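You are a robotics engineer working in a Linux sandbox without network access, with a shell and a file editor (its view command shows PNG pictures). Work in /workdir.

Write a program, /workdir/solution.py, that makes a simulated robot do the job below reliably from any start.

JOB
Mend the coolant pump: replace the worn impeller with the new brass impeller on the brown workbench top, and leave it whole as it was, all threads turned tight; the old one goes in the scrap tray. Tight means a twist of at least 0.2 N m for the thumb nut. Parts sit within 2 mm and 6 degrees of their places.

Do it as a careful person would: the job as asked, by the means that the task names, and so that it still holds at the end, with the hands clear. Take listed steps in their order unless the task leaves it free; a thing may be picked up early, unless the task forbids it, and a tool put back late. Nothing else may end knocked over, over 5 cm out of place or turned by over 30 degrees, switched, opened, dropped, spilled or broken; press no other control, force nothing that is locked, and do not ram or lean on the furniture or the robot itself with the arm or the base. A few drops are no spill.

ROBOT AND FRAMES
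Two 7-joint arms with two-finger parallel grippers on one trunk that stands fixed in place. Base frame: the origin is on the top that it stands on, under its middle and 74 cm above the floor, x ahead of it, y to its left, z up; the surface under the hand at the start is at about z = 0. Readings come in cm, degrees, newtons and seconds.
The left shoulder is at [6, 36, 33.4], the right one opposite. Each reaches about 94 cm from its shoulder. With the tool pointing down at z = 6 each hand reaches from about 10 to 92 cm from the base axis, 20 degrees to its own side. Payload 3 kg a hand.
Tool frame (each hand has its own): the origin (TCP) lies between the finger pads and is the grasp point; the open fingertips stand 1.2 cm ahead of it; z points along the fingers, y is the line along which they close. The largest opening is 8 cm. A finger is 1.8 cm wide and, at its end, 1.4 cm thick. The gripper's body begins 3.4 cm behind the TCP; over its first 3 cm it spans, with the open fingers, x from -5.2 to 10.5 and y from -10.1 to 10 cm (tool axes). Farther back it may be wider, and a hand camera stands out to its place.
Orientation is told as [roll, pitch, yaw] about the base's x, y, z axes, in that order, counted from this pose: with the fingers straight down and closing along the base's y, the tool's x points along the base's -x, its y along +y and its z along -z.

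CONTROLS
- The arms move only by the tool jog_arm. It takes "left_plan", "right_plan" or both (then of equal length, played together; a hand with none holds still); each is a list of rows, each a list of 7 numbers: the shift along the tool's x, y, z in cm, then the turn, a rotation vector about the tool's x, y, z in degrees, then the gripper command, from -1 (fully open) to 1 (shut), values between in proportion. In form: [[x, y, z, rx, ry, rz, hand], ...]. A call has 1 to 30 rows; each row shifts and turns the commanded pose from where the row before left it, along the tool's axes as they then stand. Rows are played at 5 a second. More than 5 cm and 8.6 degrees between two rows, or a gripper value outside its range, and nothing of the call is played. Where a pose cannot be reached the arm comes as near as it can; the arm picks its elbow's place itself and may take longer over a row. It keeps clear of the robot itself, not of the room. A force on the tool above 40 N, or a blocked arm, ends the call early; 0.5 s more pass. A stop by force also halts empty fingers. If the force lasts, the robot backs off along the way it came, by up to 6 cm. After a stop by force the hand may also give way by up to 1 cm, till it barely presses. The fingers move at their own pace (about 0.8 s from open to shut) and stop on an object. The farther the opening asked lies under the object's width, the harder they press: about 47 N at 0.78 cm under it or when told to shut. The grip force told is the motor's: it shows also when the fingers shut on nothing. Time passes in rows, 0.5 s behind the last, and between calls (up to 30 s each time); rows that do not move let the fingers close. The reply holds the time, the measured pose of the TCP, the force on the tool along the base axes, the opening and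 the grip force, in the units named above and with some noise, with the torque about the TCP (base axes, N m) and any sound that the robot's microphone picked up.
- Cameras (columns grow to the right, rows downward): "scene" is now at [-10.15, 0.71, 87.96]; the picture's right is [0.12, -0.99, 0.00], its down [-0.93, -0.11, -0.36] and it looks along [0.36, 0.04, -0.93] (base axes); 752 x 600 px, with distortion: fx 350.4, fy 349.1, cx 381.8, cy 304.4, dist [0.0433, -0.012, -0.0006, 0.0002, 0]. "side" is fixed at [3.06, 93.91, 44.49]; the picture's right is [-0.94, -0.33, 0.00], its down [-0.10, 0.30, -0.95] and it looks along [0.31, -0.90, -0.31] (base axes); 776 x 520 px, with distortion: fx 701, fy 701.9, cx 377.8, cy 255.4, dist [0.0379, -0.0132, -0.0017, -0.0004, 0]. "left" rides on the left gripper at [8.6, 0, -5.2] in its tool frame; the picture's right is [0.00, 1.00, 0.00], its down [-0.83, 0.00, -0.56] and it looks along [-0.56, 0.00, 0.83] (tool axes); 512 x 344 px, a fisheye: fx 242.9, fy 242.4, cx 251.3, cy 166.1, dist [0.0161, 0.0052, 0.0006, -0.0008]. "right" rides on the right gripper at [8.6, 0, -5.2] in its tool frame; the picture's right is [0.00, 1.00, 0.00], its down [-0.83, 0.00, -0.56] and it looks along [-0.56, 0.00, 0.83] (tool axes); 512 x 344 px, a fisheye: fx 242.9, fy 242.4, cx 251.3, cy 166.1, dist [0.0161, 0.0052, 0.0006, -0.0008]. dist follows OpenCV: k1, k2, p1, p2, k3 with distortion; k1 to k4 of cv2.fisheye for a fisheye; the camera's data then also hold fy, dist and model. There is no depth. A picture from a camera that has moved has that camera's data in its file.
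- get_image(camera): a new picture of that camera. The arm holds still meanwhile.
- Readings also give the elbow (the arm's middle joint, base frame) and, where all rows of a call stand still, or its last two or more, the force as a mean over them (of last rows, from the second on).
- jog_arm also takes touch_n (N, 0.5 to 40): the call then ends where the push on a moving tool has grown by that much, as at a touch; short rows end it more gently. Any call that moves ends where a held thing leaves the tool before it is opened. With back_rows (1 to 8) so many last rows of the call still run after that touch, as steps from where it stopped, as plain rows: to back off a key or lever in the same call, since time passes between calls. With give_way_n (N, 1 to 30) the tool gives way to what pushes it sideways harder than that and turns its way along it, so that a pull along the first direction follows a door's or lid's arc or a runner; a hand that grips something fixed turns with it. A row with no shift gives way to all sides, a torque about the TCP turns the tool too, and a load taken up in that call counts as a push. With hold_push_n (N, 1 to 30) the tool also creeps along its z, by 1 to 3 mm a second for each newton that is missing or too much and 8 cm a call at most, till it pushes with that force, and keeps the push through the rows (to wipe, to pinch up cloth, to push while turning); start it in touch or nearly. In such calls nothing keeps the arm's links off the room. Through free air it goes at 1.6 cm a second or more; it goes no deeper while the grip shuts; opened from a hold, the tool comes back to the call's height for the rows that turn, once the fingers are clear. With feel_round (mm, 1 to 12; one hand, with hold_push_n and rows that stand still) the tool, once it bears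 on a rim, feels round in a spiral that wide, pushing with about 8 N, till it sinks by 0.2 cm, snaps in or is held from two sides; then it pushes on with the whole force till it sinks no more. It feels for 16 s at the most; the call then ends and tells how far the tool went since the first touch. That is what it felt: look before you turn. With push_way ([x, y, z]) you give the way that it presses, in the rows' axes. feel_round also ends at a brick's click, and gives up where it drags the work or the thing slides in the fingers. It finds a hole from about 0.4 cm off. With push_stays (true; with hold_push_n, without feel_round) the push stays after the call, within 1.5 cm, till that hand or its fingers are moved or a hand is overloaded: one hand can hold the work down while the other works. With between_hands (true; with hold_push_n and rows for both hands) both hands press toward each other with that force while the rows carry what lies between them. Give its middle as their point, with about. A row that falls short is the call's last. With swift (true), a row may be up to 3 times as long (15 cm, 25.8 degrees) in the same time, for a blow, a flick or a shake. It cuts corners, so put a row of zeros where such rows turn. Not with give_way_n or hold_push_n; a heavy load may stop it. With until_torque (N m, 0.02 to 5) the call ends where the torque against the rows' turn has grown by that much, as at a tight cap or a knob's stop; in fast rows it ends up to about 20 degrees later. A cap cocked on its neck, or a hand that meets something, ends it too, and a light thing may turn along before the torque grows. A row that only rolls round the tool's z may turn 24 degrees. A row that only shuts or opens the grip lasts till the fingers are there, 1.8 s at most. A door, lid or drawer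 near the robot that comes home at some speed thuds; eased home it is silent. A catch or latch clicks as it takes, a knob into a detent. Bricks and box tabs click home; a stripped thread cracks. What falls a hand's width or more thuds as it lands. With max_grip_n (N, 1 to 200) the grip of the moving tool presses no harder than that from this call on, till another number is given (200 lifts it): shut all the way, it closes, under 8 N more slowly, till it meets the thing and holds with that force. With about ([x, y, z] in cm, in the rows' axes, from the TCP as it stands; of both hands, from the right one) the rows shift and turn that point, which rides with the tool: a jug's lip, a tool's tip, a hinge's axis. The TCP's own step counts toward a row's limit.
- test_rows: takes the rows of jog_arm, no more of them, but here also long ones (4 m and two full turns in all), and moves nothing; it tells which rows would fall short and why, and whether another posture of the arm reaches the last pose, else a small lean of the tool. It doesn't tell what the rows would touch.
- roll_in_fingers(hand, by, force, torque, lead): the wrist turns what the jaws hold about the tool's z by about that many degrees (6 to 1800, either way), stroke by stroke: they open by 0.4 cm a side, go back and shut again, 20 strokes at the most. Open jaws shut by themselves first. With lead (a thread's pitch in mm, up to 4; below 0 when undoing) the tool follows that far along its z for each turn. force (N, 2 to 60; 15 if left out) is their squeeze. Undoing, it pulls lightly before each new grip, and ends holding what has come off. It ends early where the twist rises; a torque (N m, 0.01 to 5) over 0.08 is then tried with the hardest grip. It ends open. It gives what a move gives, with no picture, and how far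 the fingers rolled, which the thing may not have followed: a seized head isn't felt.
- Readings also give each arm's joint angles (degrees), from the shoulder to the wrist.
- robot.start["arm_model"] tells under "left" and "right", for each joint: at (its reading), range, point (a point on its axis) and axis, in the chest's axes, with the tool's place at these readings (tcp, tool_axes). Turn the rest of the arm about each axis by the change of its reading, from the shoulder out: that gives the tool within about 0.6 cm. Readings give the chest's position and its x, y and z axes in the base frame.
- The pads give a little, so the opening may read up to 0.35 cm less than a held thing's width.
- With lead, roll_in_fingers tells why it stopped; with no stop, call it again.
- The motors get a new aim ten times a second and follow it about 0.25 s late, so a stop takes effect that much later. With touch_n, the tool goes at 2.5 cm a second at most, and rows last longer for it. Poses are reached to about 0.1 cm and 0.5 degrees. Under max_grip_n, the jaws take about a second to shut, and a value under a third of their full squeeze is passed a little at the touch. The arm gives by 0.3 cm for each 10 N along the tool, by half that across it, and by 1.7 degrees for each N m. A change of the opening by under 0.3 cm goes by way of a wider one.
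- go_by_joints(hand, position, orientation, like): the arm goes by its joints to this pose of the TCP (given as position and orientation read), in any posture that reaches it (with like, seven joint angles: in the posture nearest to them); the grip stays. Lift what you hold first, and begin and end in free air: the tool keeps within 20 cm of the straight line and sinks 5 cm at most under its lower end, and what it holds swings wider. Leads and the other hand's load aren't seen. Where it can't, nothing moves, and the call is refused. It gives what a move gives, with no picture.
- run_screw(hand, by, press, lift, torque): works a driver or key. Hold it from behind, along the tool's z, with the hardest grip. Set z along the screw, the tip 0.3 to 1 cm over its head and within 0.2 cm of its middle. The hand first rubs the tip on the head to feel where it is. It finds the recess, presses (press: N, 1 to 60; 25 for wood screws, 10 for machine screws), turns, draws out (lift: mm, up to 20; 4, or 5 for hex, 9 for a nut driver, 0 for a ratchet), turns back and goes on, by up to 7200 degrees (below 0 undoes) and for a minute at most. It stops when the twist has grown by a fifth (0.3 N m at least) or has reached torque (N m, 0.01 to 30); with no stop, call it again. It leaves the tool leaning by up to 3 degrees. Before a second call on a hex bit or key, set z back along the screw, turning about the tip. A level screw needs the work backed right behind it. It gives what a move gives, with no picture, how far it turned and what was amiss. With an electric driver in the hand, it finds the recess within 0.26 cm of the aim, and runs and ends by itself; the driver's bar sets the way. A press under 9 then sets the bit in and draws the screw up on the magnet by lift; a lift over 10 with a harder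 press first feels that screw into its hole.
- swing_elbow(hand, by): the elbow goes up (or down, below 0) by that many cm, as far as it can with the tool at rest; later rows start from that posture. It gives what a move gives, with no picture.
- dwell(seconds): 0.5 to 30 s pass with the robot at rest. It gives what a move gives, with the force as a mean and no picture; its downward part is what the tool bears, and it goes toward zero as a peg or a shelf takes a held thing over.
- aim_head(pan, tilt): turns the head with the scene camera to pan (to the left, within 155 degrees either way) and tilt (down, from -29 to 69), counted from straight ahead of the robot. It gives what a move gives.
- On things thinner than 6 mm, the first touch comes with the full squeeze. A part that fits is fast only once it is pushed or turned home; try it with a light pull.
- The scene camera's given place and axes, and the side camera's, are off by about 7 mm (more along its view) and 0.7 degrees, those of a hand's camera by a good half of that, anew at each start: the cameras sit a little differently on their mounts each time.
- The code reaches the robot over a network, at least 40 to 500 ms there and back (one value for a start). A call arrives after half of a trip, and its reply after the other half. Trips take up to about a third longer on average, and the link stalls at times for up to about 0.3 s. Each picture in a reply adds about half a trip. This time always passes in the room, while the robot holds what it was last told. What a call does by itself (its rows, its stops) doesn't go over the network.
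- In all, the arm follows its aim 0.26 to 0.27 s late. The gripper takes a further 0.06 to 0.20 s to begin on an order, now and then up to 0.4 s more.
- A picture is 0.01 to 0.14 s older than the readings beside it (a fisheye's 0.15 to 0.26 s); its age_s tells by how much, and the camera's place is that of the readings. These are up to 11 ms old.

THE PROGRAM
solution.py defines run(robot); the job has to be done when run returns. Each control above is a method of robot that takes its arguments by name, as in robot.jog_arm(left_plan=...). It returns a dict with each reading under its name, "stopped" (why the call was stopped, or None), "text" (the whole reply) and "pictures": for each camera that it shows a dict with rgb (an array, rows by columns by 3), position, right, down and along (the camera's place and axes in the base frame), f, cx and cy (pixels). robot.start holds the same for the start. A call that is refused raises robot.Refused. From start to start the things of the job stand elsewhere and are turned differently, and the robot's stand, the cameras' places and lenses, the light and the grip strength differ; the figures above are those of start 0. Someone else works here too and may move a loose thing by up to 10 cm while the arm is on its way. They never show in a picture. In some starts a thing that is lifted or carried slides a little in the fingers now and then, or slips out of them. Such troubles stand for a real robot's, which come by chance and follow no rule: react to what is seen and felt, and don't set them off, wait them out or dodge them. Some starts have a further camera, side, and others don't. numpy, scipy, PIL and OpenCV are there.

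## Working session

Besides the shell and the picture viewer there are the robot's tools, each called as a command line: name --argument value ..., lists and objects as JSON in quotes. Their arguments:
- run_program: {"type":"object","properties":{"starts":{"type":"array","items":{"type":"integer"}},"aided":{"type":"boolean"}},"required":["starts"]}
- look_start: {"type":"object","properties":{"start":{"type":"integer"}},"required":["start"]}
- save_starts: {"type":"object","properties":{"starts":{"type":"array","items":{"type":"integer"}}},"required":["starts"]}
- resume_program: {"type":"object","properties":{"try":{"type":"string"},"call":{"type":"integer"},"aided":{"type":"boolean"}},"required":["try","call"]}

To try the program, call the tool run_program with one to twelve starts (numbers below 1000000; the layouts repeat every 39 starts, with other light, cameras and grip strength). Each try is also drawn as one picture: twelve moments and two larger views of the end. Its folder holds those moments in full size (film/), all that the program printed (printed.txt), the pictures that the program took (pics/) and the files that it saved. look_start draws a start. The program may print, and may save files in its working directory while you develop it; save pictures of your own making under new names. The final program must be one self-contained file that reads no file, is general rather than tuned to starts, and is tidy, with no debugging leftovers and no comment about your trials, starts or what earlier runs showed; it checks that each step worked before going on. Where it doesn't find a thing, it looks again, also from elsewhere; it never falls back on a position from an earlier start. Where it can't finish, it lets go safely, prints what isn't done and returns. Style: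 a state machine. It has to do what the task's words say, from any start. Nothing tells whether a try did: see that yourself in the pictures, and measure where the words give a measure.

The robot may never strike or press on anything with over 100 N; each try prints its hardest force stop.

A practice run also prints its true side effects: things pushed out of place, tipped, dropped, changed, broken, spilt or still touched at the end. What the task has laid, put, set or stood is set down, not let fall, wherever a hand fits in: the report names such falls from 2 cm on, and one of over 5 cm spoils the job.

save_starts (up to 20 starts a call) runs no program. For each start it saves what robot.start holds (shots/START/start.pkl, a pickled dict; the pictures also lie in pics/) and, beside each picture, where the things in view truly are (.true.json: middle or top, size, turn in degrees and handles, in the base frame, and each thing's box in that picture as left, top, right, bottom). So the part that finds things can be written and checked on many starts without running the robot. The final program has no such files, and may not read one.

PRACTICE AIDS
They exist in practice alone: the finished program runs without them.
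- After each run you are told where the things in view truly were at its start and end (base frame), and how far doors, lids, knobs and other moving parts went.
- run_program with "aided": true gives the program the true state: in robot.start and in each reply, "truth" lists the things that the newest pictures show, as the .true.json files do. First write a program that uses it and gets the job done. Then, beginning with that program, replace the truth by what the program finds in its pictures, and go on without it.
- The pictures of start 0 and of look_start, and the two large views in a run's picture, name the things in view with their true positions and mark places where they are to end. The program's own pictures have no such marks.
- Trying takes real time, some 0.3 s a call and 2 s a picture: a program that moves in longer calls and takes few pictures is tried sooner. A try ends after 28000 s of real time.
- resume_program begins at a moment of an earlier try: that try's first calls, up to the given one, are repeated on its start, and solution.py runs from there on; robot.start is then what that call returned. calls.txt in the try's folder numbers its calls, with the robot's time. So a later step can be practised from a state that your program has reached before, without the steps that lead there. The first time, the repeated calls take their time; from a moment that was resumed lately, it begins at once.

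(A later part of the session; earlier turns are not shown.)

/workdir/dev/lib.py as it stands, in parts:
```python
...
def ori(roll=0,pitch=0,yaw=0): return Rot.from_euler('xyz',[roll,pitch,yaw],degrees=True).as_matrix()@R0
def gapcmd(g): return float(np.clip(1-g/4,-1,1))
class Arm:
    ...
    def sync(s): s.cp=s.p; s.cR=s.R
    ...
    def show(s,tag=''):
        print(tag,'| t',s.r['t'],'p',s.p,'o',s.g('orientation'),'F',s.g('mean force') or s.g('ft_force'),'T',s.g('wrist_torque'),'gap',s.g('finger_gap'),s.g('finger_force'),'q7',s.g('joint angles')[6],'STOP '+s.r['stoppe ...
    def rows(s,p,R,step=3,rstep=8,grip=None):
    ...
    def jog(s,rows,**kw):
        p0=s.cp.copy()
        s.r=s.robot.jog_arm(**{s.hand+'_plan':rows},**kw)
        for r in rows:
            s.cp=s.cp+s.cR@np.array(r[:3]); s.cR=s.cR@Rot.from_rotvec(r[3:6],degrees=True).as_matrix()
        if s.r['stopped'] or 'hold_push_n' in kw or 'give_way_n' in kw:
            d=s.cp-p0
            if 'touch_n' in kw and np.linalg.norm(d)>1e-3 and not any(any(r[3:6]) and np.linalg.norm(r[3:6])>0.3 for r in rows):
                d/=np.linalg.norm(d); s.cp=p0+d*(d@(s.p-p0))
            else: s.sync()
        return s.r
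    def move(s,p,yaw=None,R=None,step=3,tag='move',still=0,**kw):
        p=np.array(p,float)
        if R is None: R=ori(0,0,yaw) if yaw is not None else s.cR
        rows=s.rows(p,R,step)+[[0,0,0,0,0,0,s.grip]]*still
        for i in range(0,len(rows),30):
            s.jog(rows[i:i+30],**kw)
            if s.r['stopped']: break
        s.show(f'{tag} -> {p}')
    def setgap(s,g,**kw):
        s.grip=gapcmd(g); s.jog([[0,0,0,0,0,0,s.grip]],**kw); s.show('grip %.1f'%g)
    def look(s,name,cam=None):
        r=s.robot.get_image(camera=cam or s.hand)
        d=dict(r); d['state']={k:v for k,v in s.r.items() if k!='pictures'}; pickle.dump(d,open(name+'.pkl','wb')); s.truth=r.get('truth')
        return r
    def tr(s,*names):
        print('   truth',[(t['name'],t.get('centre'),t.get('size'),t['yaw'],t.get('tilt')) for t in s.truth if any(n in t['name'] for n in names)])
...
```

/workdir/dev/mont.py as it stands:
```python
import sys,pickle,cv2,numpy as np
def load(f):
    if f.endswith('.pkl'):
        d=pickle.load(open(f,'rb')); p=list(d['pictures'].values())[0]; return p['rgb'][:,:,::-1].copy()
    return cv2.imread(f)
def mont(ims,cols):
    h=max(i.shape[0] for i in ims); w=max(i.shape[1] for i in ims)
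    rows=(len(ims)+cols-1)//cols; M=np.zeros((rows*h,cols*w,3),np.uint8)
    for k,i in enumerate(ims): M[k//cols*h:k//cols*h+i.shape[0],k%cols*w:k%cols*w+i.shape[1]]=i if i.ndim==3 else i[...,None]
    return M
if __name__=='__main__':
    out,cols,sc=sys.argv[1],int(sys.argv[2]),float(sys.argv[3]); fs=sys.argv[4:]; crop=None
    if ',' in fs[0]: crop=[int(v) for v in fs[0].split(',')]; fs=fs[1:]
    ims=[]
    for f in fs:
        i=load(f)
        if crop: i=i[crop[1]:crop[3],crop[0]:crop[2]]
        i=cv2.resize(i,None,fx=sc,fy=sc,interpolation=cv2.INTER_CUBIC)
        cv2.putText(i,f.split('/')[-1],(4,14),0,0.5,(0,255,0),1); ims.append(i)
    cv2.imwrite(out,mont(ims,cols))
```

resume_program --try "runs/006_start5" --call 63 --aided true

```text
start 5: the program ran to its end; ended at 554 s after 53 calls; force stops 0; side effects: none; picture: runs/007_start5/film.png
truly, at the start (base frame, cm): brass impeller middle [26.5, -0.6, 0.9], turned -44.0 degrees; stage chamber middle [27.5, -15.0, 3.5], turned -90.0 degrees; stage chamber middle [27.5, -15.0, 5.6], turned -90.0 degrees; suction cover middle [27.5, -15.0, 7.9], turned -90.0 degrees; thumb nut middle [27.5, -9.8, 8.7], turned -90.0 degrees; thumb nut middle [27.5, -20.2, 8.7], turned -90.0 degrees; scrap top [31.7, -35.8, 0.4], turned -122.0 degrees; pump leaflet middle [59.1, -17.3, 13.3], turned -96.0 degrees; electric motor middle [64.5, -49.8, 5.6], turned -110.0 degrees; scrap tray middle [31.7, -35.8, 1.5], turned -122.0 degrees
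truly, at the end (base frame, cm): brass impeller middle [26.5, -0.6, 0.9], turned -44.0 degrees; stage chamber middle [27.5, -15.0, 3.5], turned -90.0 degrees; brass impeller middle [27.5, -15.0, 5.3], turned -90.0 degrees; stage chamber middle [22.0, 12.0, 1.3], turned -90.0 degrees; suction cover middle [22.0, 12.0, 3.5], turned -90.0 degrees; thumb nut middle [38.1, 2.0, 0.8], turned 92.0 degrees; thumb nut middle [38.2, 8.8, 0.8], turned -180.0 degrees; scrap top [31.7, -35.8, 0.4], turned -122.0 degrees; scrap tray middle [31.7, -35.8, 1.5], turned -122.0 degrees; pump leaflet middle [59.1, -17.3, 13.3], turned -96.0 degrees; electric motor middle [64.5, -49.8, 5.6], turned -110.0 degrees
11.79 19.97] o [0.1, -0.1, -90.2] F [0.1, -0.1, 0.1] T [-0.01, 0.0, -0.02] gap 7.49 0.1 q7 -2.9 
move -> [ 27.5 -15.   12. ] | t 524.9 p [ 27.41 -15.1   18.12] o [0.0, 0.1, -90.2] F [-0.2, 0.1, -0.7] T [-0.02, -0.01, 0.0] gap 7.49 0.1 q7 -40.9 
move -> [ 27.5 -15.    6.3] | t 528.3 p [ 27.21 -15.25  12.4 ] o [0.0, 0.0, -90.2] F [0.3, 0.5, 0.0] T [-0.01, -0.02, 0.01] gap 7.49 0.1 q7 -46.0 
grip 0.0 | t 532.1 p [ 27.19 -15.25  12.39] o [0.0, 0.0, -90.2] F [-0.04, -0.06, -0.03] T [0.01, 0.02, 0.03] gap 0.0 17.5 q7 -46.0 
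move -> [ 27.5 -15.    9. ] | t 534.4 p [ 27.3  -15.08  15.08] o [0.0, 0.0, -90.2] F [-1.1, -0.1, -0.1] T [-0.04, 0.01, -0.02] gap 0.0 17.3 q7 -43.5 
move -> [ 27.5 -15.   13. ] | t 535.5 p [ 27.33 -15.23  19.26] o [0.0, 0.0, -90.2] F [-0.1, 0.1, 0.2] T [0.0, 0.01, 0.0] gap 0.0 17.7 q7 -39.9 
   truth [('brass impeller', [26.5, -0.6, 0.9], [4.7, 4.7, 1.7], -44.0, 0), ('stage chamber', [27.5, -15.0, 3.5], [5.8, 5.8, 2.5], -90.0, 0), ('brass impeller', [27.5, -15.0, 5.3], [4.7, 4.7, 1.7], -90.0, 0), ('stage chamber', [22.0, 12.0, 1.3], [5.8, 5.8, 2.5], -90.0, 0)]
move -> [32. 18. 13.] | t 539.5 p [32.13 17.86 19.45] o [0.1, -0.2, -90.2] F [0.2, 0.3, 0.7] T [0.02, -0.01, 0.01] gap 0.0 18.1 q7 -21.4 
move -> [32. 18.  3.] | t 541.1 p [32.08 17.75  9.53] o [-0.1, 0.1, -90.2] F [0.4, -0.6, -0.8] T [0.01, -0.02, 0.0] gap 0.0 17.3 q7 -20.2 
move -> [32.  18.   0.9] | t 543.3 p [32.01 17.83  7.17] o [0.0, 0.0, -90.2] F [-0.1, -0.5, 0.5] T [0.0, -0.01, 0.01] gap 0.0 17.3 q7 -29.1 
   truth [('stage chamber', [27.5, -15.0, 3.5], [5.8, 5.8, 2.5], -90.0, 0), ('stage chamber', [22.0, 12.0, 1.3], [5.8, 5.8, 2.5], -90.0, 0)]
grip 7.5 | t 545.4 p [32.   17.85  7.16] o [0.0, 0.0, -90.2] F [0.04, -0.1, -0.2] T [-0.01, 0.01, 0.01] gap 7.54 0.2 q7 -29.0 
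move -> [32. 18. 14.] | t 547.7 p [31.97 17.94 20.18] o [0.1, 0.0, -90.1] F [-0.6, 0.3, 0.0] T [0.0, 0.02, -0.01] gap 7.54 0.1 q7 -24.3 
move -> [ 27.5 -15.   11. ] | t 551.0 p [ 27.12 -15.34  17.12] o [0.0, 0.1, -90.2] F [0.0, -0.2, -0.1] T [0.02, 0.0, 0.01] gap 7.54 0.0 q7 -39.2 
   truth [('brass impeller', [26.5, -0.6, 0.9], [4.7, 4.7, 1.7], -44.0, 0), ('stage chamber', [27.5, -15.0, 3.5], [5.8, 5.8, 2.5], -90.0, 0), ('brass impeller', [27.5, -15.0, 5.3], [4.7, 4.7, 1.7], -90.0, 0), ('stage chamber', [22.0, 12.0, 1.3], [5.8, 5.8, 2.5], -90.0, 0)]
move -> [ 27.5 -22.   11. ] | t 553.5 p [ 26.96 -22.14  16.93] o [0.0, 0.2, -90.2] F [-1.2, 0.0, 0.0] T [0.02, -0.01, 0.01] gap 7.54 0.1 q7 -28.2 
70.60981440544128
```

```bash
cd /workdir; R=$(ls -d runs/* | tail -1); echo $R; cat $R/printed.txt | cut -c1-220 | head -50; python3 dev/mont.py my/a.png 3 1 $R/c[0-9].pkl $R/d?.pkl
```

```text
runs/007_start5
back | t 456.2 p [ 27.28 -20.28   9.99] o [-0.2, 0.3, 129.4] F [1.0, 0.1, -0.3] T [-0.02, -0.04, 0.0] gap 3.62 0.1 q7 -152.1 
turn | t 461.6 p [ 27.55 -20.15  10.04] o [0.1, -0.2, 46.0] F [2.71, -1.12, -8.88] T [-0.01, -0.04, 0.04] gap 2.62 16.9 q7 95.2 
back | t 465.7 p [ 27.41 -20.15  10.01] o [-0.2, 0.1, 129.6] F [-0.5, 1.4, -0.1] T [0.01, 0.03, 0.01] gap 3.63 0.0 q7 -152.2 
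turn | t 471.0 p [ 27.57 -20.13  10.1 ] o [0.0, -0.3, 46.0] F [4.03, 0.34, -8.32] T [-0.01, -0.02, -0.02] gap 2.62 16.8 q7 94.7 
back | t 475.3 p [ 27.41 -20.33  10.16] o [-0.2, 0.4, 129.6] F [0.6, 0.1, 0.6] T [0.01, 0.01, 0.03] gap 3.65 0.1 q7 -153.0 
turn | t 480.6 p [ 27.39 -20.2   10.57] o [-0.2, -0.4, 45.9] F [3.14, -1.23, -1.34] T [-0.01, -0.06, 0.01] gap 2.6 16.7 q7 96.0 
   truth [('thumb nut', [38.1, 2.0, 0.8], [2.7, 2.7, 1.6], 92.0, 0), ('thumb nut', [27.4, -20.2, 9.6], [2.7, 2.7, 1.6], -43.0, 0)]
move -> [ 27.53 -20.19  13.36] | t 481.9 p [ 27.2  -20.28  13.73] o [-0.1, -0.3, 45.7] F [0.6, -0.8, -1.0] T [0.0, 0.0, -0.01] gap 2.6 16.8 q7 98.7 
move -> [ 27.53 -20.19  13.36] | t 486.3 p [ 27.43 -20.2   13.65] o [0.1, 0.0, -90.3] F [-0.5, -0.6, -0.7] T [-0.02, -0.02, -0.03] gap 2.6 17.1 q7 -26.3 
move -> [38.  9. 14.] | t 489.3 p [37.97  9.   14.26] o [0.1, -0.1, -90.1] F [0.2, 0.3, -0.8] T [0.0, -0.01, -0.01] gap 2.6 16.5 q7 -49.5 
move -> [38.  9.  3.] | t 490.9 p [38.07  8.73  3.37] o [0.1, -0.1, -90.2] F [0.5, -0.4, -0.1] T [0.0, -0.01, 0.04] gap 2.6 17.3 q7 -67.1 
move -> [38.   9.   0.9] | t 493.1 p [38.06  8.94  1.7 ] o [0.1, -0.1, -90.2] F [-0.7, -0.3, -0.5] T [-0.03, -0.03, -0.03] gap 2.6 16.6 q7 -69.0 STOP stopped in row 7 (left hand): the force on the tool changed by as much
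grip 5.0 | t 494.5 p [38.13  8.9   1.7 ] o [0.1, -0.1, -90.2] F [0.41, 0.09, 0.04] T [0.02, 0.02, 0.0] gap 5.01 0.0 q7 -69.0 
move -> [38.  9. 14.] | t 496.3 p [38.17  8.85 14.07] o [0.1, -0.1, -90.1] F [0.0, 0.2, -0.5] T [0.02, 0.0, -0.02] gap 5.01 0.0 q7 -49.8 
move -> [ 27.5 -15.   14. ] | t 498.9 p [ 27.48 -15.19  13.78] o [0.1, 0.1, -90.1] F [0.4, 0.7, 0.4] T [-0.02, -0.02, -0.01] gap 5.01 0.1 q7 -27.8 
move -> [ 27.5 -15.   12. ] | t 500.2 p [ 27.34 -15.11  11.83] o [0.1, 0.0, -90.1] F [0.7, 0.0, -0.1] T [0.0, 0.02, 0.0] gap 5.01 0.0 q7 -28.4 
grip 7.5 | t 502.0 p [ 27.34 -15.11  11.84] o [0.1, -0.1, -90.1] F [-0.18, -0.01, 0.2] T [0.02, -0.02, 0.0] gap 7.5 0.0 q7 -28.4 
move -> [ 27.5 -15.    7.9] | t 504.4 p [ 27.38 -15.03   7.66] o [0.1, -0.1, -90.2] F [0.1, 0.3, 0.3] T [0.03, 0.0, -0.02] gap 7.5 0.1 q7 -30.8 
grip 0.0 | t 506.3 p [ 27.42 -15.04   7.64] o [0.1, -0.1, -90.2] F [0.79, 0.9, 0.16] T [-0.03, 0.02, -0.03] gap 5.78 21.9 q7 -30.8 
move -> [ 27.5 -15.   10. ] | t 508.4 p [ 27.36 -15.07   9.59] o [0.1, -0.1, -90.4] F [2.7, 1.3, -3.5] T [-0.04, -0.06, -0.18] gap 5.78 21.7 q7 -30.0 
move -> [ 27.5 -15.   14. ] | t 509.6 p [ 27.28 -15.04  13.77] o [0.1, 0.0, -90.2] F [0.0, -0.7, -2.7] T [-0.02, 0.03, 0.04] gap 5.78 21.7 q7 -27.8 
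move -> [22. 12. 14.] | t 513.5 p [21.98 12.15 13.78] o [0.1, 0.0, -90.2] F [0.1, 0.9, -2.4] T [0.01, 0.03, -0.01] gap 5.78 21.9 q7 -4.5 
move -> [22. 12.  3.] | t 515.2 p [21.96 11.87  7.15] o [-0.1, 0.1, -90.5] F [0.0, -0.2, -2.9] T [0.02, 0.0, 0.0] gap 5.78 22.1 q7 -17.6 
move -> [22.  12.   0.9] | t 517.4 p [21.99 11.96  7.07] o [-0.1, 0.2, -90.5] F [0.0, 0.8, -2.3] T [0.01, -0.02, 0.0] gap 5.78 21.9 q7 -17.8 
   truth [('suction cover', [22.0, 12.0, 7.3], [12.2, 5.8, 2.6], -91.0, 1)]
grip 7.5 | t 518.9 p [21.99 11.95  7.07] o [-0.1, 0.2, -90.5] F [-0.04, -0.01, -0.53] T [-0.01, -0.01, -0.02] gap 7.49 0.1 q7 -17.8 
move -> [22. 12.  8.] | t 520.5 p [21.9  11.88 14.09] o [0.1, 0.2, -90.1] F [-0.1, -0.8, 0.1] T [0.0, -0.02, 0.02] gap 7.49 0.0 q7 -1.1 
   truth [('suction cover', [22.0, 12.0, 3.5], [12.2, 5.8, 2.6], -90.0, 0)]
move -> [22. 12. 14.] | t 522.0 p [21.79 11.79 19.97] o [0.1, -0.1, -90.2] F [0.1, -0.1, 0.1] T [-0.01, 0.0, -0.02] gap 7.49 0.1 q7 -2.9 
move -> [ 27.5 -15.   12. ] | t 524.9 p [ 27.41 -15.1   18.12] o [0.0, 0.1, -90.2] F [-0.2, 0.1, -0.7] T [-0.02, -0.01, 0.0] gap 7.49 0.1 q7 -40.9 
move -> [ 27.5 -15.    6.3] | t 528.3 p [ 27.21 -15.25  12.4 ] o [0.0, 0.0, -90.2] F [0.3, 0.5, 0.0] T [-0.01, -0.02, 0.01] gap 7.49 0.1 q7 -46.0 
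grip 0.0 | t 532.1 p [ 27.19 -15.25  12.39] o [0.0, 0.0, -90.2] F [-0.04, -0.06, -0.03] T [0.01, 0.02, 0.03] gap 0.0 17.5 q7 -46.0 
move -> [ 27.5 -15.    9. ] | t 534.4 p [ 27.3  -15.08  15.08] o [0.0, 0.0, -90.2] F [-1.1, -0.1, -0.1] T [-0.04, 0.01, -0.02] gap 0.0 17.3 q7 -43.5 
move -> [ 27.5 -15.   13. ] | t 535.5 p [ 27.33 -15.23  19.26] o [0.0, 0.0, -90.2] F [-0.1, 0.1, 0.2] T [0.0, 0.01, 0.0] gap 0.0 17.7 q7 -39.9 
   truth [('brass impeller', [26.5, -0.6, 0.9], [4.7, 4.7, 1.7], -44.0, 0), ('stage chamber', [27.5, -15.0, 3.5], [5.8, 5.8, 2.5], -90.0, 0), ('brass impeller', [27.5, -15.0, 5.3], [4.7, 4.7, 1.7], -90.0, 0), ('stage cha
move -> [32. 18. 13.] | t 539.5 p [32.13 17.86 19.45] o [0.1, -0.2, -90.2] F [0.2, 0.3, 0.7] T [0.02, -0.01, 0.01] gap 0.0 18.1 q7 -21.4 
move -> [32. 18.  3.] | t 541.1 p [32.08 17.75  9.53] o [-0.1, 0.1, -90.2] F [0.4, -0.6, -0.8] T [0.01, -0.02, 0.0] gap 0.0 17.3 q7 -20.2 
move -> [32.  18.   0.9] | t 543.3 p [32.01 17.83  7.17] o [0.0, 0.0, -90.2] F [-0.1, -0.5, 0.5] T [0.0, -0.01, 0.01] gap 0.0 17.3 q7 -29.1 
   truth [('stage chamber', [27.5, -15.0, 3.5], [5.8, 5.8, 2.5], -90.0, 0), ('stage chamber', [22.0, 12.0, 1.3], [5.8, 5.8, 2.5], -90.0, 0)]
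grip 7.5 | t 545.4 p [32.   17.85  7.16] o [0.0, 0.0, -90.2] F [0.04, -0.1, -0.2] T [-0.01, 0.01, 0.01] gap 7.54 0.2 q7 -29.0 
move -> [32. 18. 14.] | t 547.7 p [31.97 17.94 20.18] o [0.1, 0.0, -90.1] F [-0.6, 0.3, 0.0] T [0.0, 0.02, -0.01] gap 7.54 0.1 q7 -24.3 
move -> [ 27.5 -15.   11. ] | t 551.0 p [ 27.12 -15.34  17.12] o [0.0, 0.1, -90.2] F [0.0, -0.2, -0.1] T [0.02, 0.0, 0.01] gap 7.54 0.0 q7 -39.2 
   truth [('brass impeller', [26.5, -0.6, 0.9], [4.7, 4.7, 1.7], -44.0, 0), ('stage chamber', [27.5, -15.0, 3.5], [5.8, 5.8, 2.5], -90.0, 0), ('brass impeller', [27.5, -15.0, 5.3], [4.7, 4.7, 1.7], -90.0, 0), ('stage cha
move -> [ 27.5 -22.   11. ] | t 553.5 p [ 26.96 -22.14  16.93] o [0.0, 0.2, -90.2] F [-1.2, 0.0, 0.0] T [0.02, -0.01, 0.01] gap 7.54 0.1 q7 -28.2 
70.60981440544128
```

View /workdir/my/a.png

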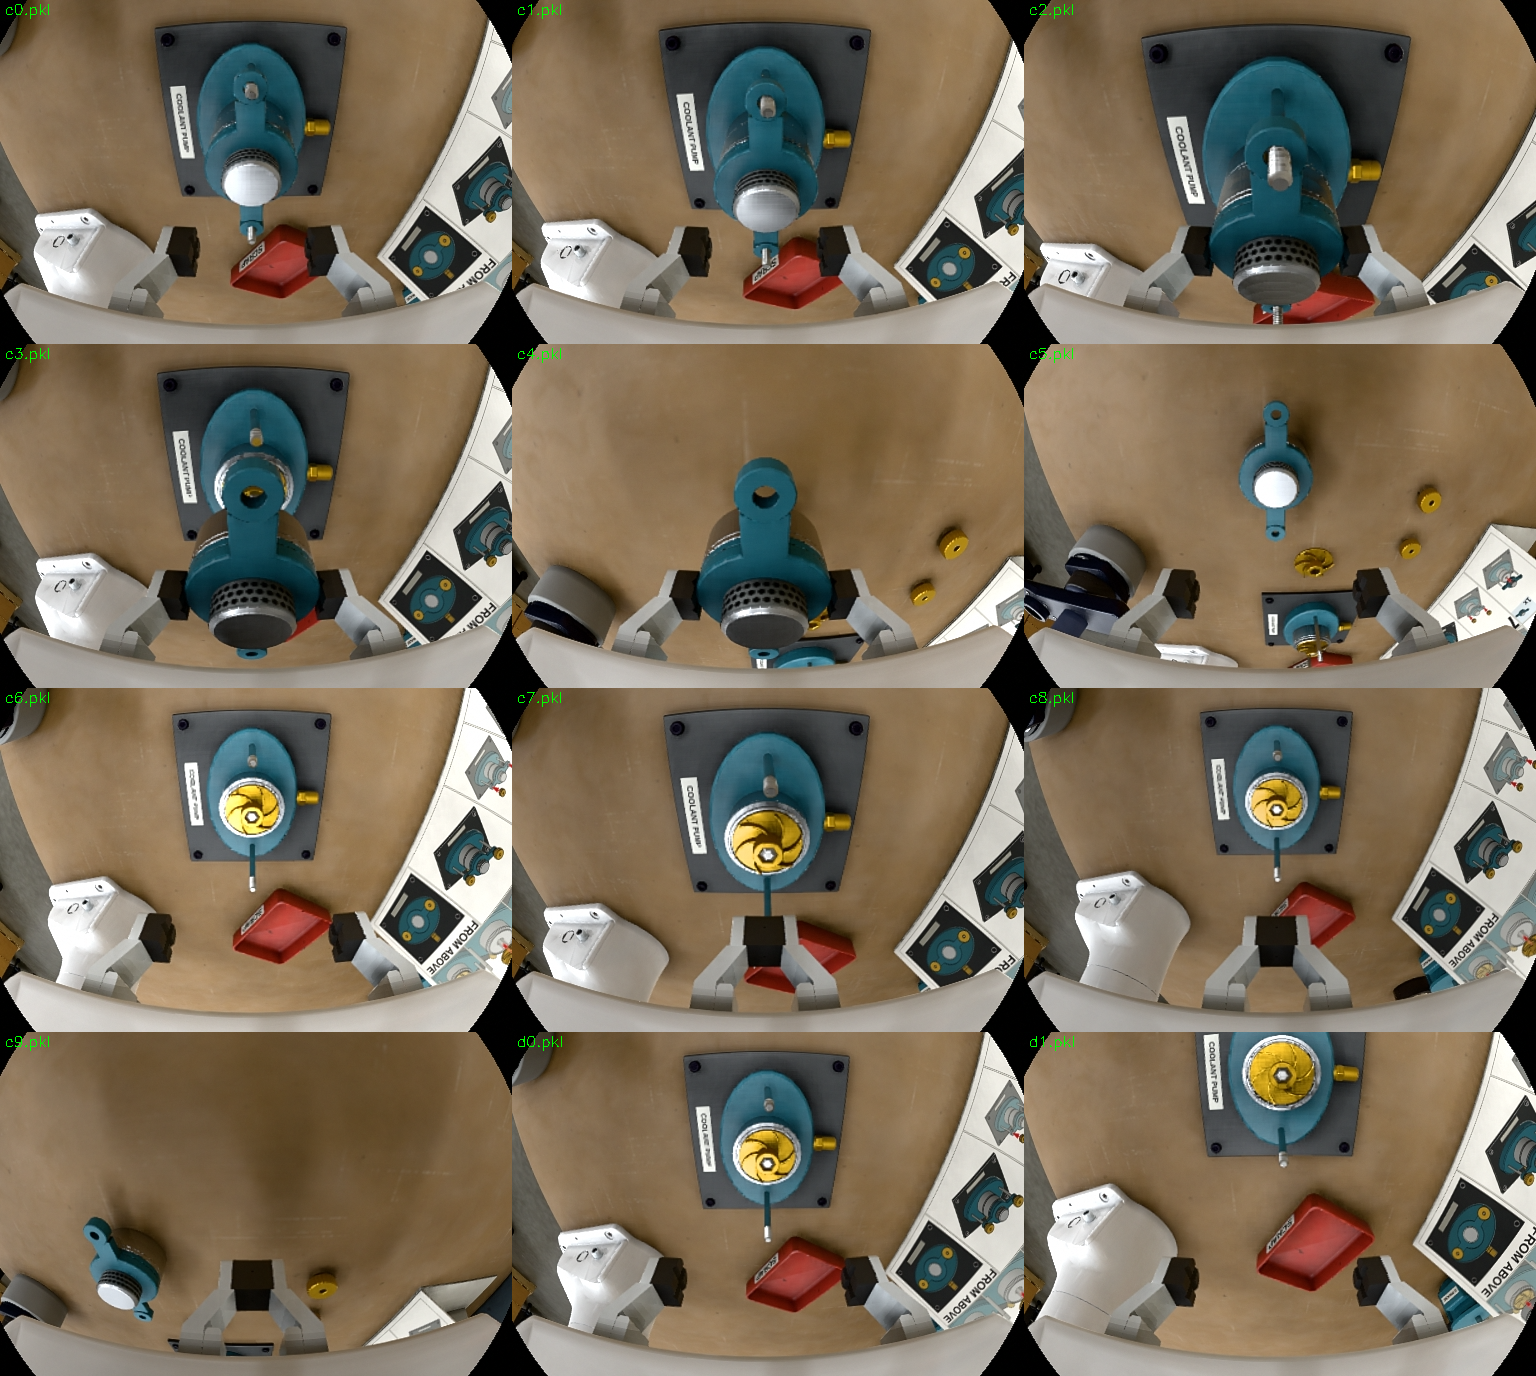

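```bash
cd /workdir; tail -2 runs/007_start5/calls.txt; python3 dev/mont.py my/a.png 3 4 190,120,310,250 runs/007_start5/c7.pkl runs/003_start5/imp0.pkl runs/003_start5/imp1.pkl;  python3 dev/mont.py my/b.png 2 2 250,180,600,450 runs/007_start5/c3s.pkl runs/007_start5/c8s.pkl
```

```text
115 553.5 s jog_arm
116 553.7 s get_image
```

View /workdir/my/a.png

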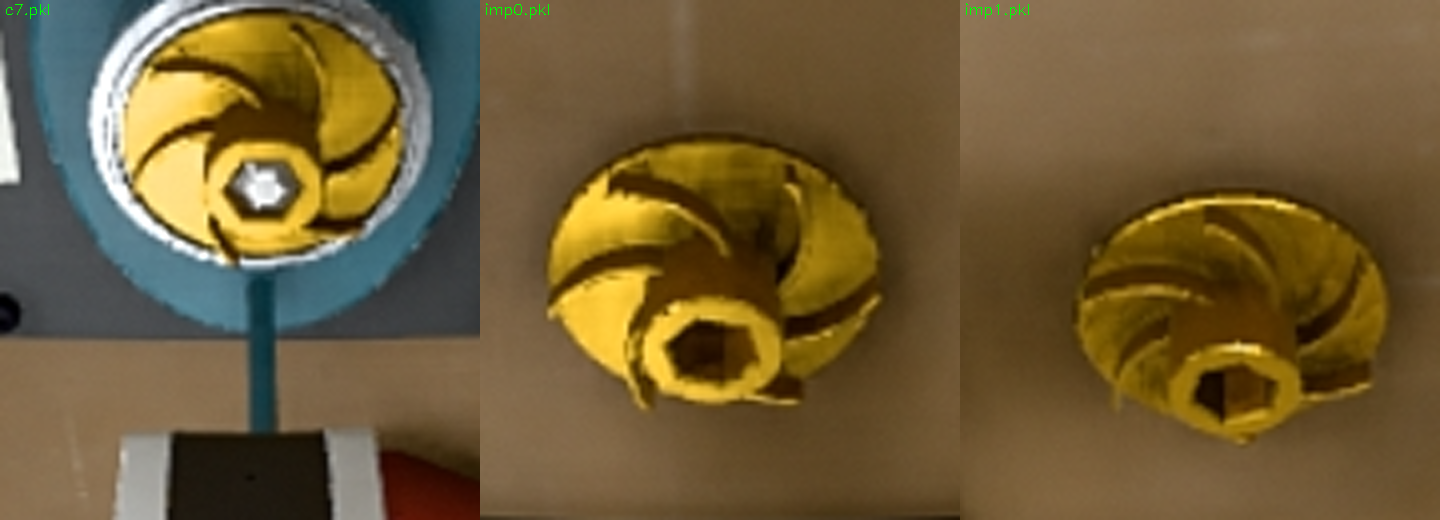

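View /workdir/my/b.png

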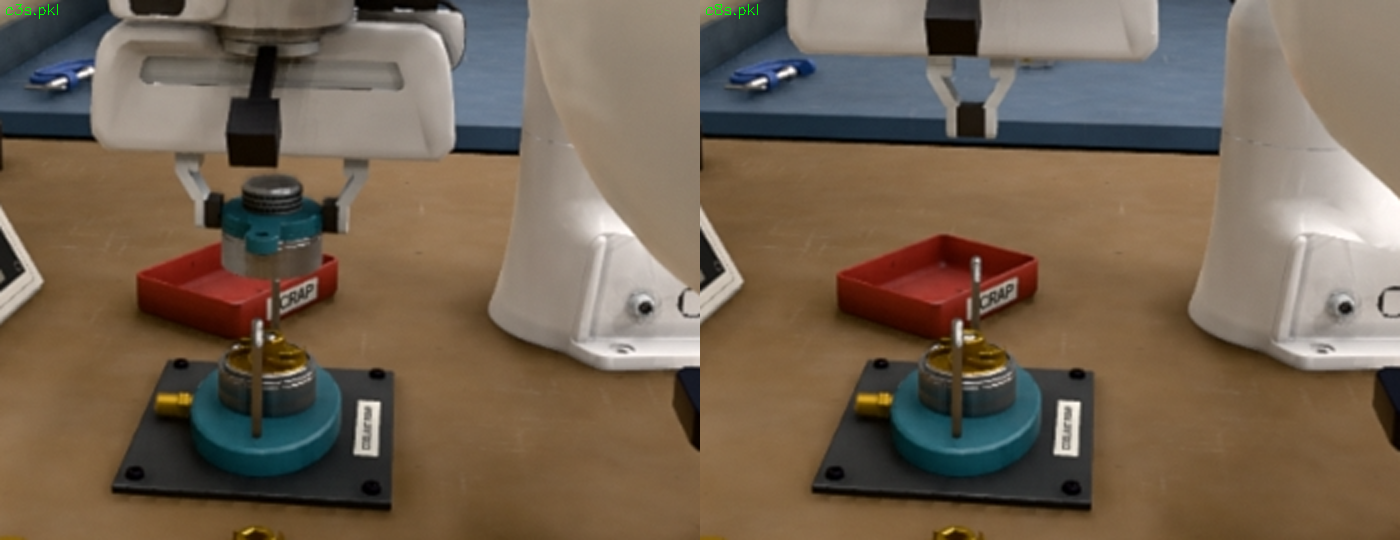

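```bash
cd /workdir; python3 - <<'EOF'
s=open('dev/lib.py').read()
s=s.replace("""            else: s.sync()
        return s.r""","""            else: s.sync()
        elif np.linalg.norm(s.cp-s.p)>0.6:
            print('SHORT',s.cp,s.p,[l for l in s.r['text'].split('\\n') if not l.startswith(('left_','right_','chest','head'))]); s.sync()
        return s.r
    def settle(s,p,yaw=None,tol=0.05,n=6):
        p=np.array(p,float); R=ori(0,0,yaw) if yaw is not None else s.cR
        for i in range(n):
            e=p-s.p
            if np.linalg.norm(e[:2])<tol: break
            e[2]=0
            s.jog(s.rows(s.cp+0.7*e,R))
        s.show('settle %d'%i)""")
open('dev/lib.py','w').write(s)
EOF
cat > solution.py <<'EOF'
import sys; sys.path.insert(0,'/workdir/dev')
from lib import *
def run(robot):
    a=Arm(robot,'left',gapcmd(7.5))
    t=time.time()
    a.move([27.5,-15,9],-90); a.look('e0')
    a.setgap(2.4)
    a.settle([27.5,-15,9],-90)
    a.move(a.cp*[1,1,0]+[0,0,5.5],-90,touch_n=3,step=0.3); a.look('e1')
    a.move(a.cp+[0,0,0.12])
    a.setgap(0,max_grip_n=20); a.look('e2')
    for i in range(4): a.move(a.cp+[0,0,0.5],still=2)
    a.move([27.5,-15,13],-90); a.look('e3'); a.look('e3s','side'); a.tr('imp')
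    a.move([36,16,13],-90)
    a.move([36,16,4],-90)
    a.move([36,16,0.9],-90,touch_n=3,step=0.3); a.look('e4'); a.tr('imp')
    a.setgap(3)
    a.move([36,16,13],-90)
    a.setgap(7.5)
    a.move([27.5,-15,9],-90); a.look('e5')
    a.move([27.5,-15,4.2],-90,touch_n=4,step=0.5)
    a.setgap(0,max_grip_n=25); a.look('e6')
    a.move(a.cp+[0,0,3],step=0.5)
    a.move([27.5,-15,13.5],-90); a.look('e7'); a.look('e7s','side'); a.tr('imp','cham')
    a.move([44,10,13.5],-90)
    a.move([44,10,4],-90)
    a.move([44,10,0.9],-90,touch_n=3,step=0.3); a.look('e8'); a.tr('cham')
    a.setgap(7.5)
    a.move([44,10,6],-90); a.look('e9')
    a.move([44,10,13.5],-90)
    a.move([27.5,-15,13.5],-90)
    a.move([27.5,-15,8],-90); a.look('f0'); a.tr('imp','cham')
    a.move([27.5,-20,10],-90); a.look('f1'); a.look('f1s','side')
    print(time.time()-t)
EOF
```

```text
(no output)
```

resume_program --try "runs/007_start5" --call 115 --aided true

```text
start 5: the program ran to its end; ended at 616 s after 48 calls; force stops 0; side effects: none; picture: runs/008_start5/film.png
truly, at the start (base frame, cm): brass impeller middle [26.5, -0.6, 0.9], turned -44.0 degrees; stage chamber middle [27.5, -15.0, 3.5], turned -90.0 degrees; stage chamber middle [27.5, -15.0, 5.6], turned -90.0 degrees; suction cover middle [27.5, -15.0, 7.9], turned -90.0 degrees; thumb nut middle [27.5, -9.8, 8.7], turned -90.0 degrees; thumb nut middle [27.5, -20.2, 8.7], turned -90.0 degrees; scrap top [31.7, -35.8, 0.4], turned -122.0 degrees; pump leaflet middle [59.1, -17.3, 13.3], turned -96.0 degrees; electric motor middle [64.5, -49.8, 5.6], turned -110.0 degrees; scrap tray middle [31.7, -35.8, 1.5], turned -122.0 degrees
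truly, at the end (base frame, cm): brass impeller middle [26.5, -0.6, 0.9], turned -44.0 degrees; stage chamber middle [44.3, 10.1, 1.3], turned -90.0 degrees; stage chamber middle [22.0, 12.0, 1.3], turned -90.0 degrees; suction cover middle [22.0, 12.0, 3.5], turned -90.0 degrees; thumb nut middle [38.1, 2.0, 0.8], turned 92.0 degrees; thumb nut middle [37.8, 8.8, 0.8], turned -179.0 degrees; worn impeller middle [27.5, -15.0, 3.1], turned -90.0 degrees; scrap top [31.7, -35.8, 0.4], turned -122.0 degrees; scrap tray middle [31.7, -35.8, 1.5], turned -122.0 degrees; pump leaflet middle [59.1, -17.3, 13.3], turned -96.0 degrees; electric motor middle [64.5, -49.8, 5.6], turned -110.0 degrees
6 p [ 27.56 -15.08   4.58] o [-0.1, -0.2, -90.2] F [-2.01, -0.34, 0.21] T [0.01, 0.01, 0.02] gap 5.74 22.1 q7 -40.7 
move -> [ 27.5 -15.    7.6] | t 596.9 p [ 27.71 -14.96   7.56] o [0.0, -0.3, -90.2] F [-0.7, 0.2, -1.3] T [0.03, 0.0, 0.0] gap 5.74 22.1 q7 -38.8 
move -> [ 27.5 -15.   13.5] | t 598.0 p [ 27.82 -15.1   13.46] o [0.0, -0.3, -90.2] F [0.2, 0.5, -1.9] T [0.03, -0.01, 0.01] gap 5.74 21.6 q7 -34.4 
   truth [('brass impeller', [26.5, -0.6, 0.9], [4.7, 4.7, 1.7], -44.0, 0), ('stage chamber', [27.8, -15.0, 12.3], [5.8, 5.8, 2.5], -90.0, 0), ('stage chamber', [22.0, 12.0, 1.3], [5.8, 5.8, 2.5], -90.0, 0), ('worn impeller', [27.5, -15.0, 3.1], [4.7, 4.7, 1.7], -90.0, 0)]
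move -> [44.  10.  13.5] | t 601.5 p [44.23 10.07 13.49] o [-0.1, -0.4, -90.3] F [-0.5, -0.7, -2.3] T [0.01, 0.02, -0.01] gap 5.74 21.8 q7 -65.5 
move -> [44. 10.  4.] | t 603.0 p [44.39 10.03  3.84] o [0.0, -0.3, -90.2] F [-0.8, 0.7, -0.9] T [-0.01, 0.02, -0.01] gap 5.74 22.3 q7 -81.4 
move -> [44.  10.   0.9] | t 605.3 p [44.34  9.93  2.38] o [0.1, -0.3, -90.2] F [0.1, -0.3, 0.4] T [-0.02, -0.05, 0.0] gap 5.74 21.8 q7 -83.0 STOP stopped in row 7 (left hand): the force on the tool changed by as much as was asked; the c
   truth [('stage chamber', [44.4, 10.0, 1.3], [5.8, 5.8, 2.5], -90.0, 0), ('stage chamber', [22.0, 12.0, 1.3], [5.8, 5.8, 2.5], -90.0, 0)]
grip 7.5 | t 607.0 p [44.3   9.97  2.37] o [0.0, -0.3, -90.2] F [0.04, -0.16, -0.03] T [-0.01, 0.0, 0.01] gap 7.48 0.0 q7 -83.0 
move -> [44. 10.  6.] | t 608.2 p [44.33  9.99  6.15] o [0.0, -0.3, -90.2] F [0.2, -0.5, 0.0] T [-0.01, -0.03, 0.04] gap 7.48 0.1 q7 -77.6 
move -> [44.  10.  13.5] | t 610.0 p [44.19  9.83 13.53] o [0.1, -0.3, -90.2] F [0.1, -1.1, 0.1] T [-0.02, 0.0, -0.02] gap 7.48 0.0 q7 -63.9 
move -> [ 27.5 -15.   13.5] | t 612.8 p [ 27.8  -15.01  13.45] o [0.1, -0.2, -90.2] F [1.0, 0.6, 0.0] T [0.03, -0.01, -0.03] gap 7.48 0.1 q7 -34.3 
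move -> [ 27.5 -15.    8. ] | t 613.9 p [ 27.63 -15.13   8.04] o [0.0, -0.3, -90.2] F [0.3, 1.3, 0.8] T [-0.02, 0.01, 0.01] gap 7.48 0.0 q7 -37.4 
   truth [('brass impeller', [26.5, -0.6, 0.9], [4.7, 4.7, 1.7], -44.0, 0), ('stage chamber', [44.3, 10.1, 1.3], [5.8, 5.8, 2.5], -90.0, 0), ('stage chamber', [22.0, 12.0, 1.3], [5.8, 5.8, 2.5], -90.0, 0), ('worn impeller', [27.5, -15.0, 3.1], [4.7, 4.7, 1.7], -90.0, 0)]
move -> [ 27.5 -20.   10. ] | t 615.4 p [ 27.71 -20.04  10.02] o [0.0, -0.2, -90.2] F [1.0, -0.6, -0.3] T [-0.07, 0.03, -0.02] gap 7.48 0.0 q7 -34.8 
49.009684562683105
```

```bash
cd /workdir; R=$(ls -d runs/* | tail -1); echo $R; cat $R/printed.txt | cut -c1-250 | head -22; python3 dev/mont.py my/a.png 3 1 $R/e[0-9].pkl $R/f?.pkl
```

```text
runs/008_start5
move -> [ 27.5 -15.    9. ] | t 555.1 p [ 27.74 -15.32   9.19] o [0.0, -0.1, -90.2] F [-0.3, -0.9, 0.4] T [-0.02, 0.02, 0.01] gap 7.51 0.2 q7 -35.0 
grip 2.4 | t 558.4 p [ 27.75 -15.33   9.17] o [0.0, 0.0, -90.2] F [0.03, 0.0, 0.07] T [-0.01, 0.01, 0.01] gap 2.4 0.0 q7 -34.9 
settle 3 | t 561.2 p [ 27.47 -15.     9.12] o [0.0, 0.0, -90.2] F [0.0, 0.1, -0.1] T [-0.02, 0.02, -0.02] gap 2.4 0.1 q7 -34.7 
move -> [ 27.2  -14.83   5.5 ] | t 564.3 p [ 27.41 -14.91   6.41] o [0.0, 0.0, -90.2] F [-1.0, 0.0, 1.3] T [-0.05, -0.01, -0.03] gap 2.4 0.2 q7 -35.9 STOP stopped in row 12 (left hand): the force on the tool changed by as much as was asked; the 
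move -> [ 27.2  -14.83   6.53] | t 565.6 p [ 27.48 -14.76   6.52] o [0.0, 0.0, -90.2] F [-0.4, 0.0, 0.1] T [0.01, 0.01, -0.01] gap 2.4 0.0 q7 -36.0 
grip 0.0 | t 567.0 p [ 27.47 -14.76   6.51] o [0.0, 0.0, -90.2] F [0.41, -0.15, 0.01] T [0.0, -0.01, 0.0] gap 1.89 17.3 q7 -36.0 
move -> [ 27.2  -14.83   7.03] | t 568.7 p [ 27.47 -14.77   6.9 ] o [0.0, 0.0, -90.2] F [-0.01, -0.1, -0.49] T [0.04, -0.02, -0.01] gap 1.89 17.4 q7 -35.7 
move -> [ 27.2  -14.83   7.53] | t 570.1 p [ 27.46 -14.77   7.38] o [0.0, 0.1, -90.2] F [0.01, -0.09, -0.61] T [0.01, -0.02, 0.0] gap 1.89 17.6 q7 -35.4 
move -> [ 27.2  -14.83   8.03] | t 571.5 p [ 27.52 -14.81   7.95] o [0.0, 0.0, -90.2] F [0.14, 0.31, -0.47] T [-0.01, 0.02, -0.01] gap 1.89 17.3 q7 -35.1 
move -> [ 27.2  -14.83   8.53] | t 572.9 p [ 27.45 -14.87   8.42] o [0.0, 0.0, -90.2] F [-0.27, -0.23, -0.68] T [0.0, 0.02, 0.02] gap 1.89 17.5 q7 -34.7 
move -> [ 27.5 -15.   13. ] | t 574.0 p [ 27.86 -15.09  12.89] o [0.1, -0.1, -90.2] F [0.2, 0.1, -0.4] T [-0.01, 0.01, -0.01] gap 1.89 17.0 q7 -32.2 
   truth [('brass impeller', [26.5, -0.6, 0.9], [4.7, 4.7, 1.7], -44.0, 0), ('brass impeller', [27.9, -15.3, 11.6], [4.7, 4.7, 1.7], -90.0, 0)]
move -> [36. 16. 13.] | t 577.8 p [36.13 15.96 12.82] o [0.1, -0.2, -90.2] F [-0.8, 0.7, -0.6] T [0.01, 0.0, -0.02] gap 1.89 17.5 q7 -47.6 
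move -> [36. 16.  4.] | t 579.1 p [36.11 16.07  3.67] o [0.1, -0.1, -90.1] F [-0.3, -0.7, -1.6] T [0.04, 0.02, -0.05] gap 1.89 17.4 q7 -87.2 
move -> [36.  16.   0.9] | t 581.5 p [36.27 15.96  2.1 ] o [0.1, -0.2, -90.1] F [-0.3, 0.1, 0.6] T [0.01, 0.05, -0.04] gap 1.89 17.2 q7 -91.6 STOP stopped in row 8 (left hand): the force on the tool changed by as much as was asked; the c
   truth [('brass impeller', [26.5, -0.6, 0.9], [4.7, 4.7, 1.7], -44.0, 0), ('brass impeller', [36.3, 15.7, 0.9], [4.7, 4.7, 1.7], -90.0, 0)]
grip 3.0 | t 583.0 p [36.27 15.96  2.09] o [0.1, -0.2, -90.2] F [-0.23, 0.09, 0.05] T [-0.02, 0.0, 0.02] gap 2.95 0.0 q7 -91.6 
move -> [36. 16. 13.] | t 584.6 p [36.2  16.08 12.85] o [0.2, -0.2, -90.1] F [-0.4, -0.2, 0.9] T [0.01, 0.01, -0.02] gap 2.95 0.0 q7 -45.8 
grip 7.5 | t 586.3 p [36.21 16.07 12.84] o [0.1, -0.2, -90.1] F [-0.15, 0.03, 0.12] T [0.02, 0.01, 0.03] gap 7.51 0.1 q7 -46.0 
move -> [ 27.5 -15.    9. ] | t 589.3 p [ 27.87 -15.     8.92] o [0.1, 0.0, -90.0] F [-0.3, 0.0, -0.1] T [-0.05, 0.0, 0.03] gap 7.51 0.1 q7 -37.4 
move -> [ 27.5 -15.    4.2] | t 592.6 p [ 27.73 -15.07   4.6 ] o [0.1, -0.2, -90.1] F [0.0, -0.8, -0.3] T [-0.03, 0.0, -0.02] gap 7.51 0.0 q7 -40.7 STOP stopped in row 10 (left hand): the force on the tool changed by as much as was asked; the 
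grip 0.0 | t 594.6 p [ 27.56 -15.08   4.58] o [-0.1, -0.2, -90.2] F [-2.01, -0.34, 0.21] T [0.01, 0.01, 0.02] gap 5.74 22.1 q7 -40.7 
```

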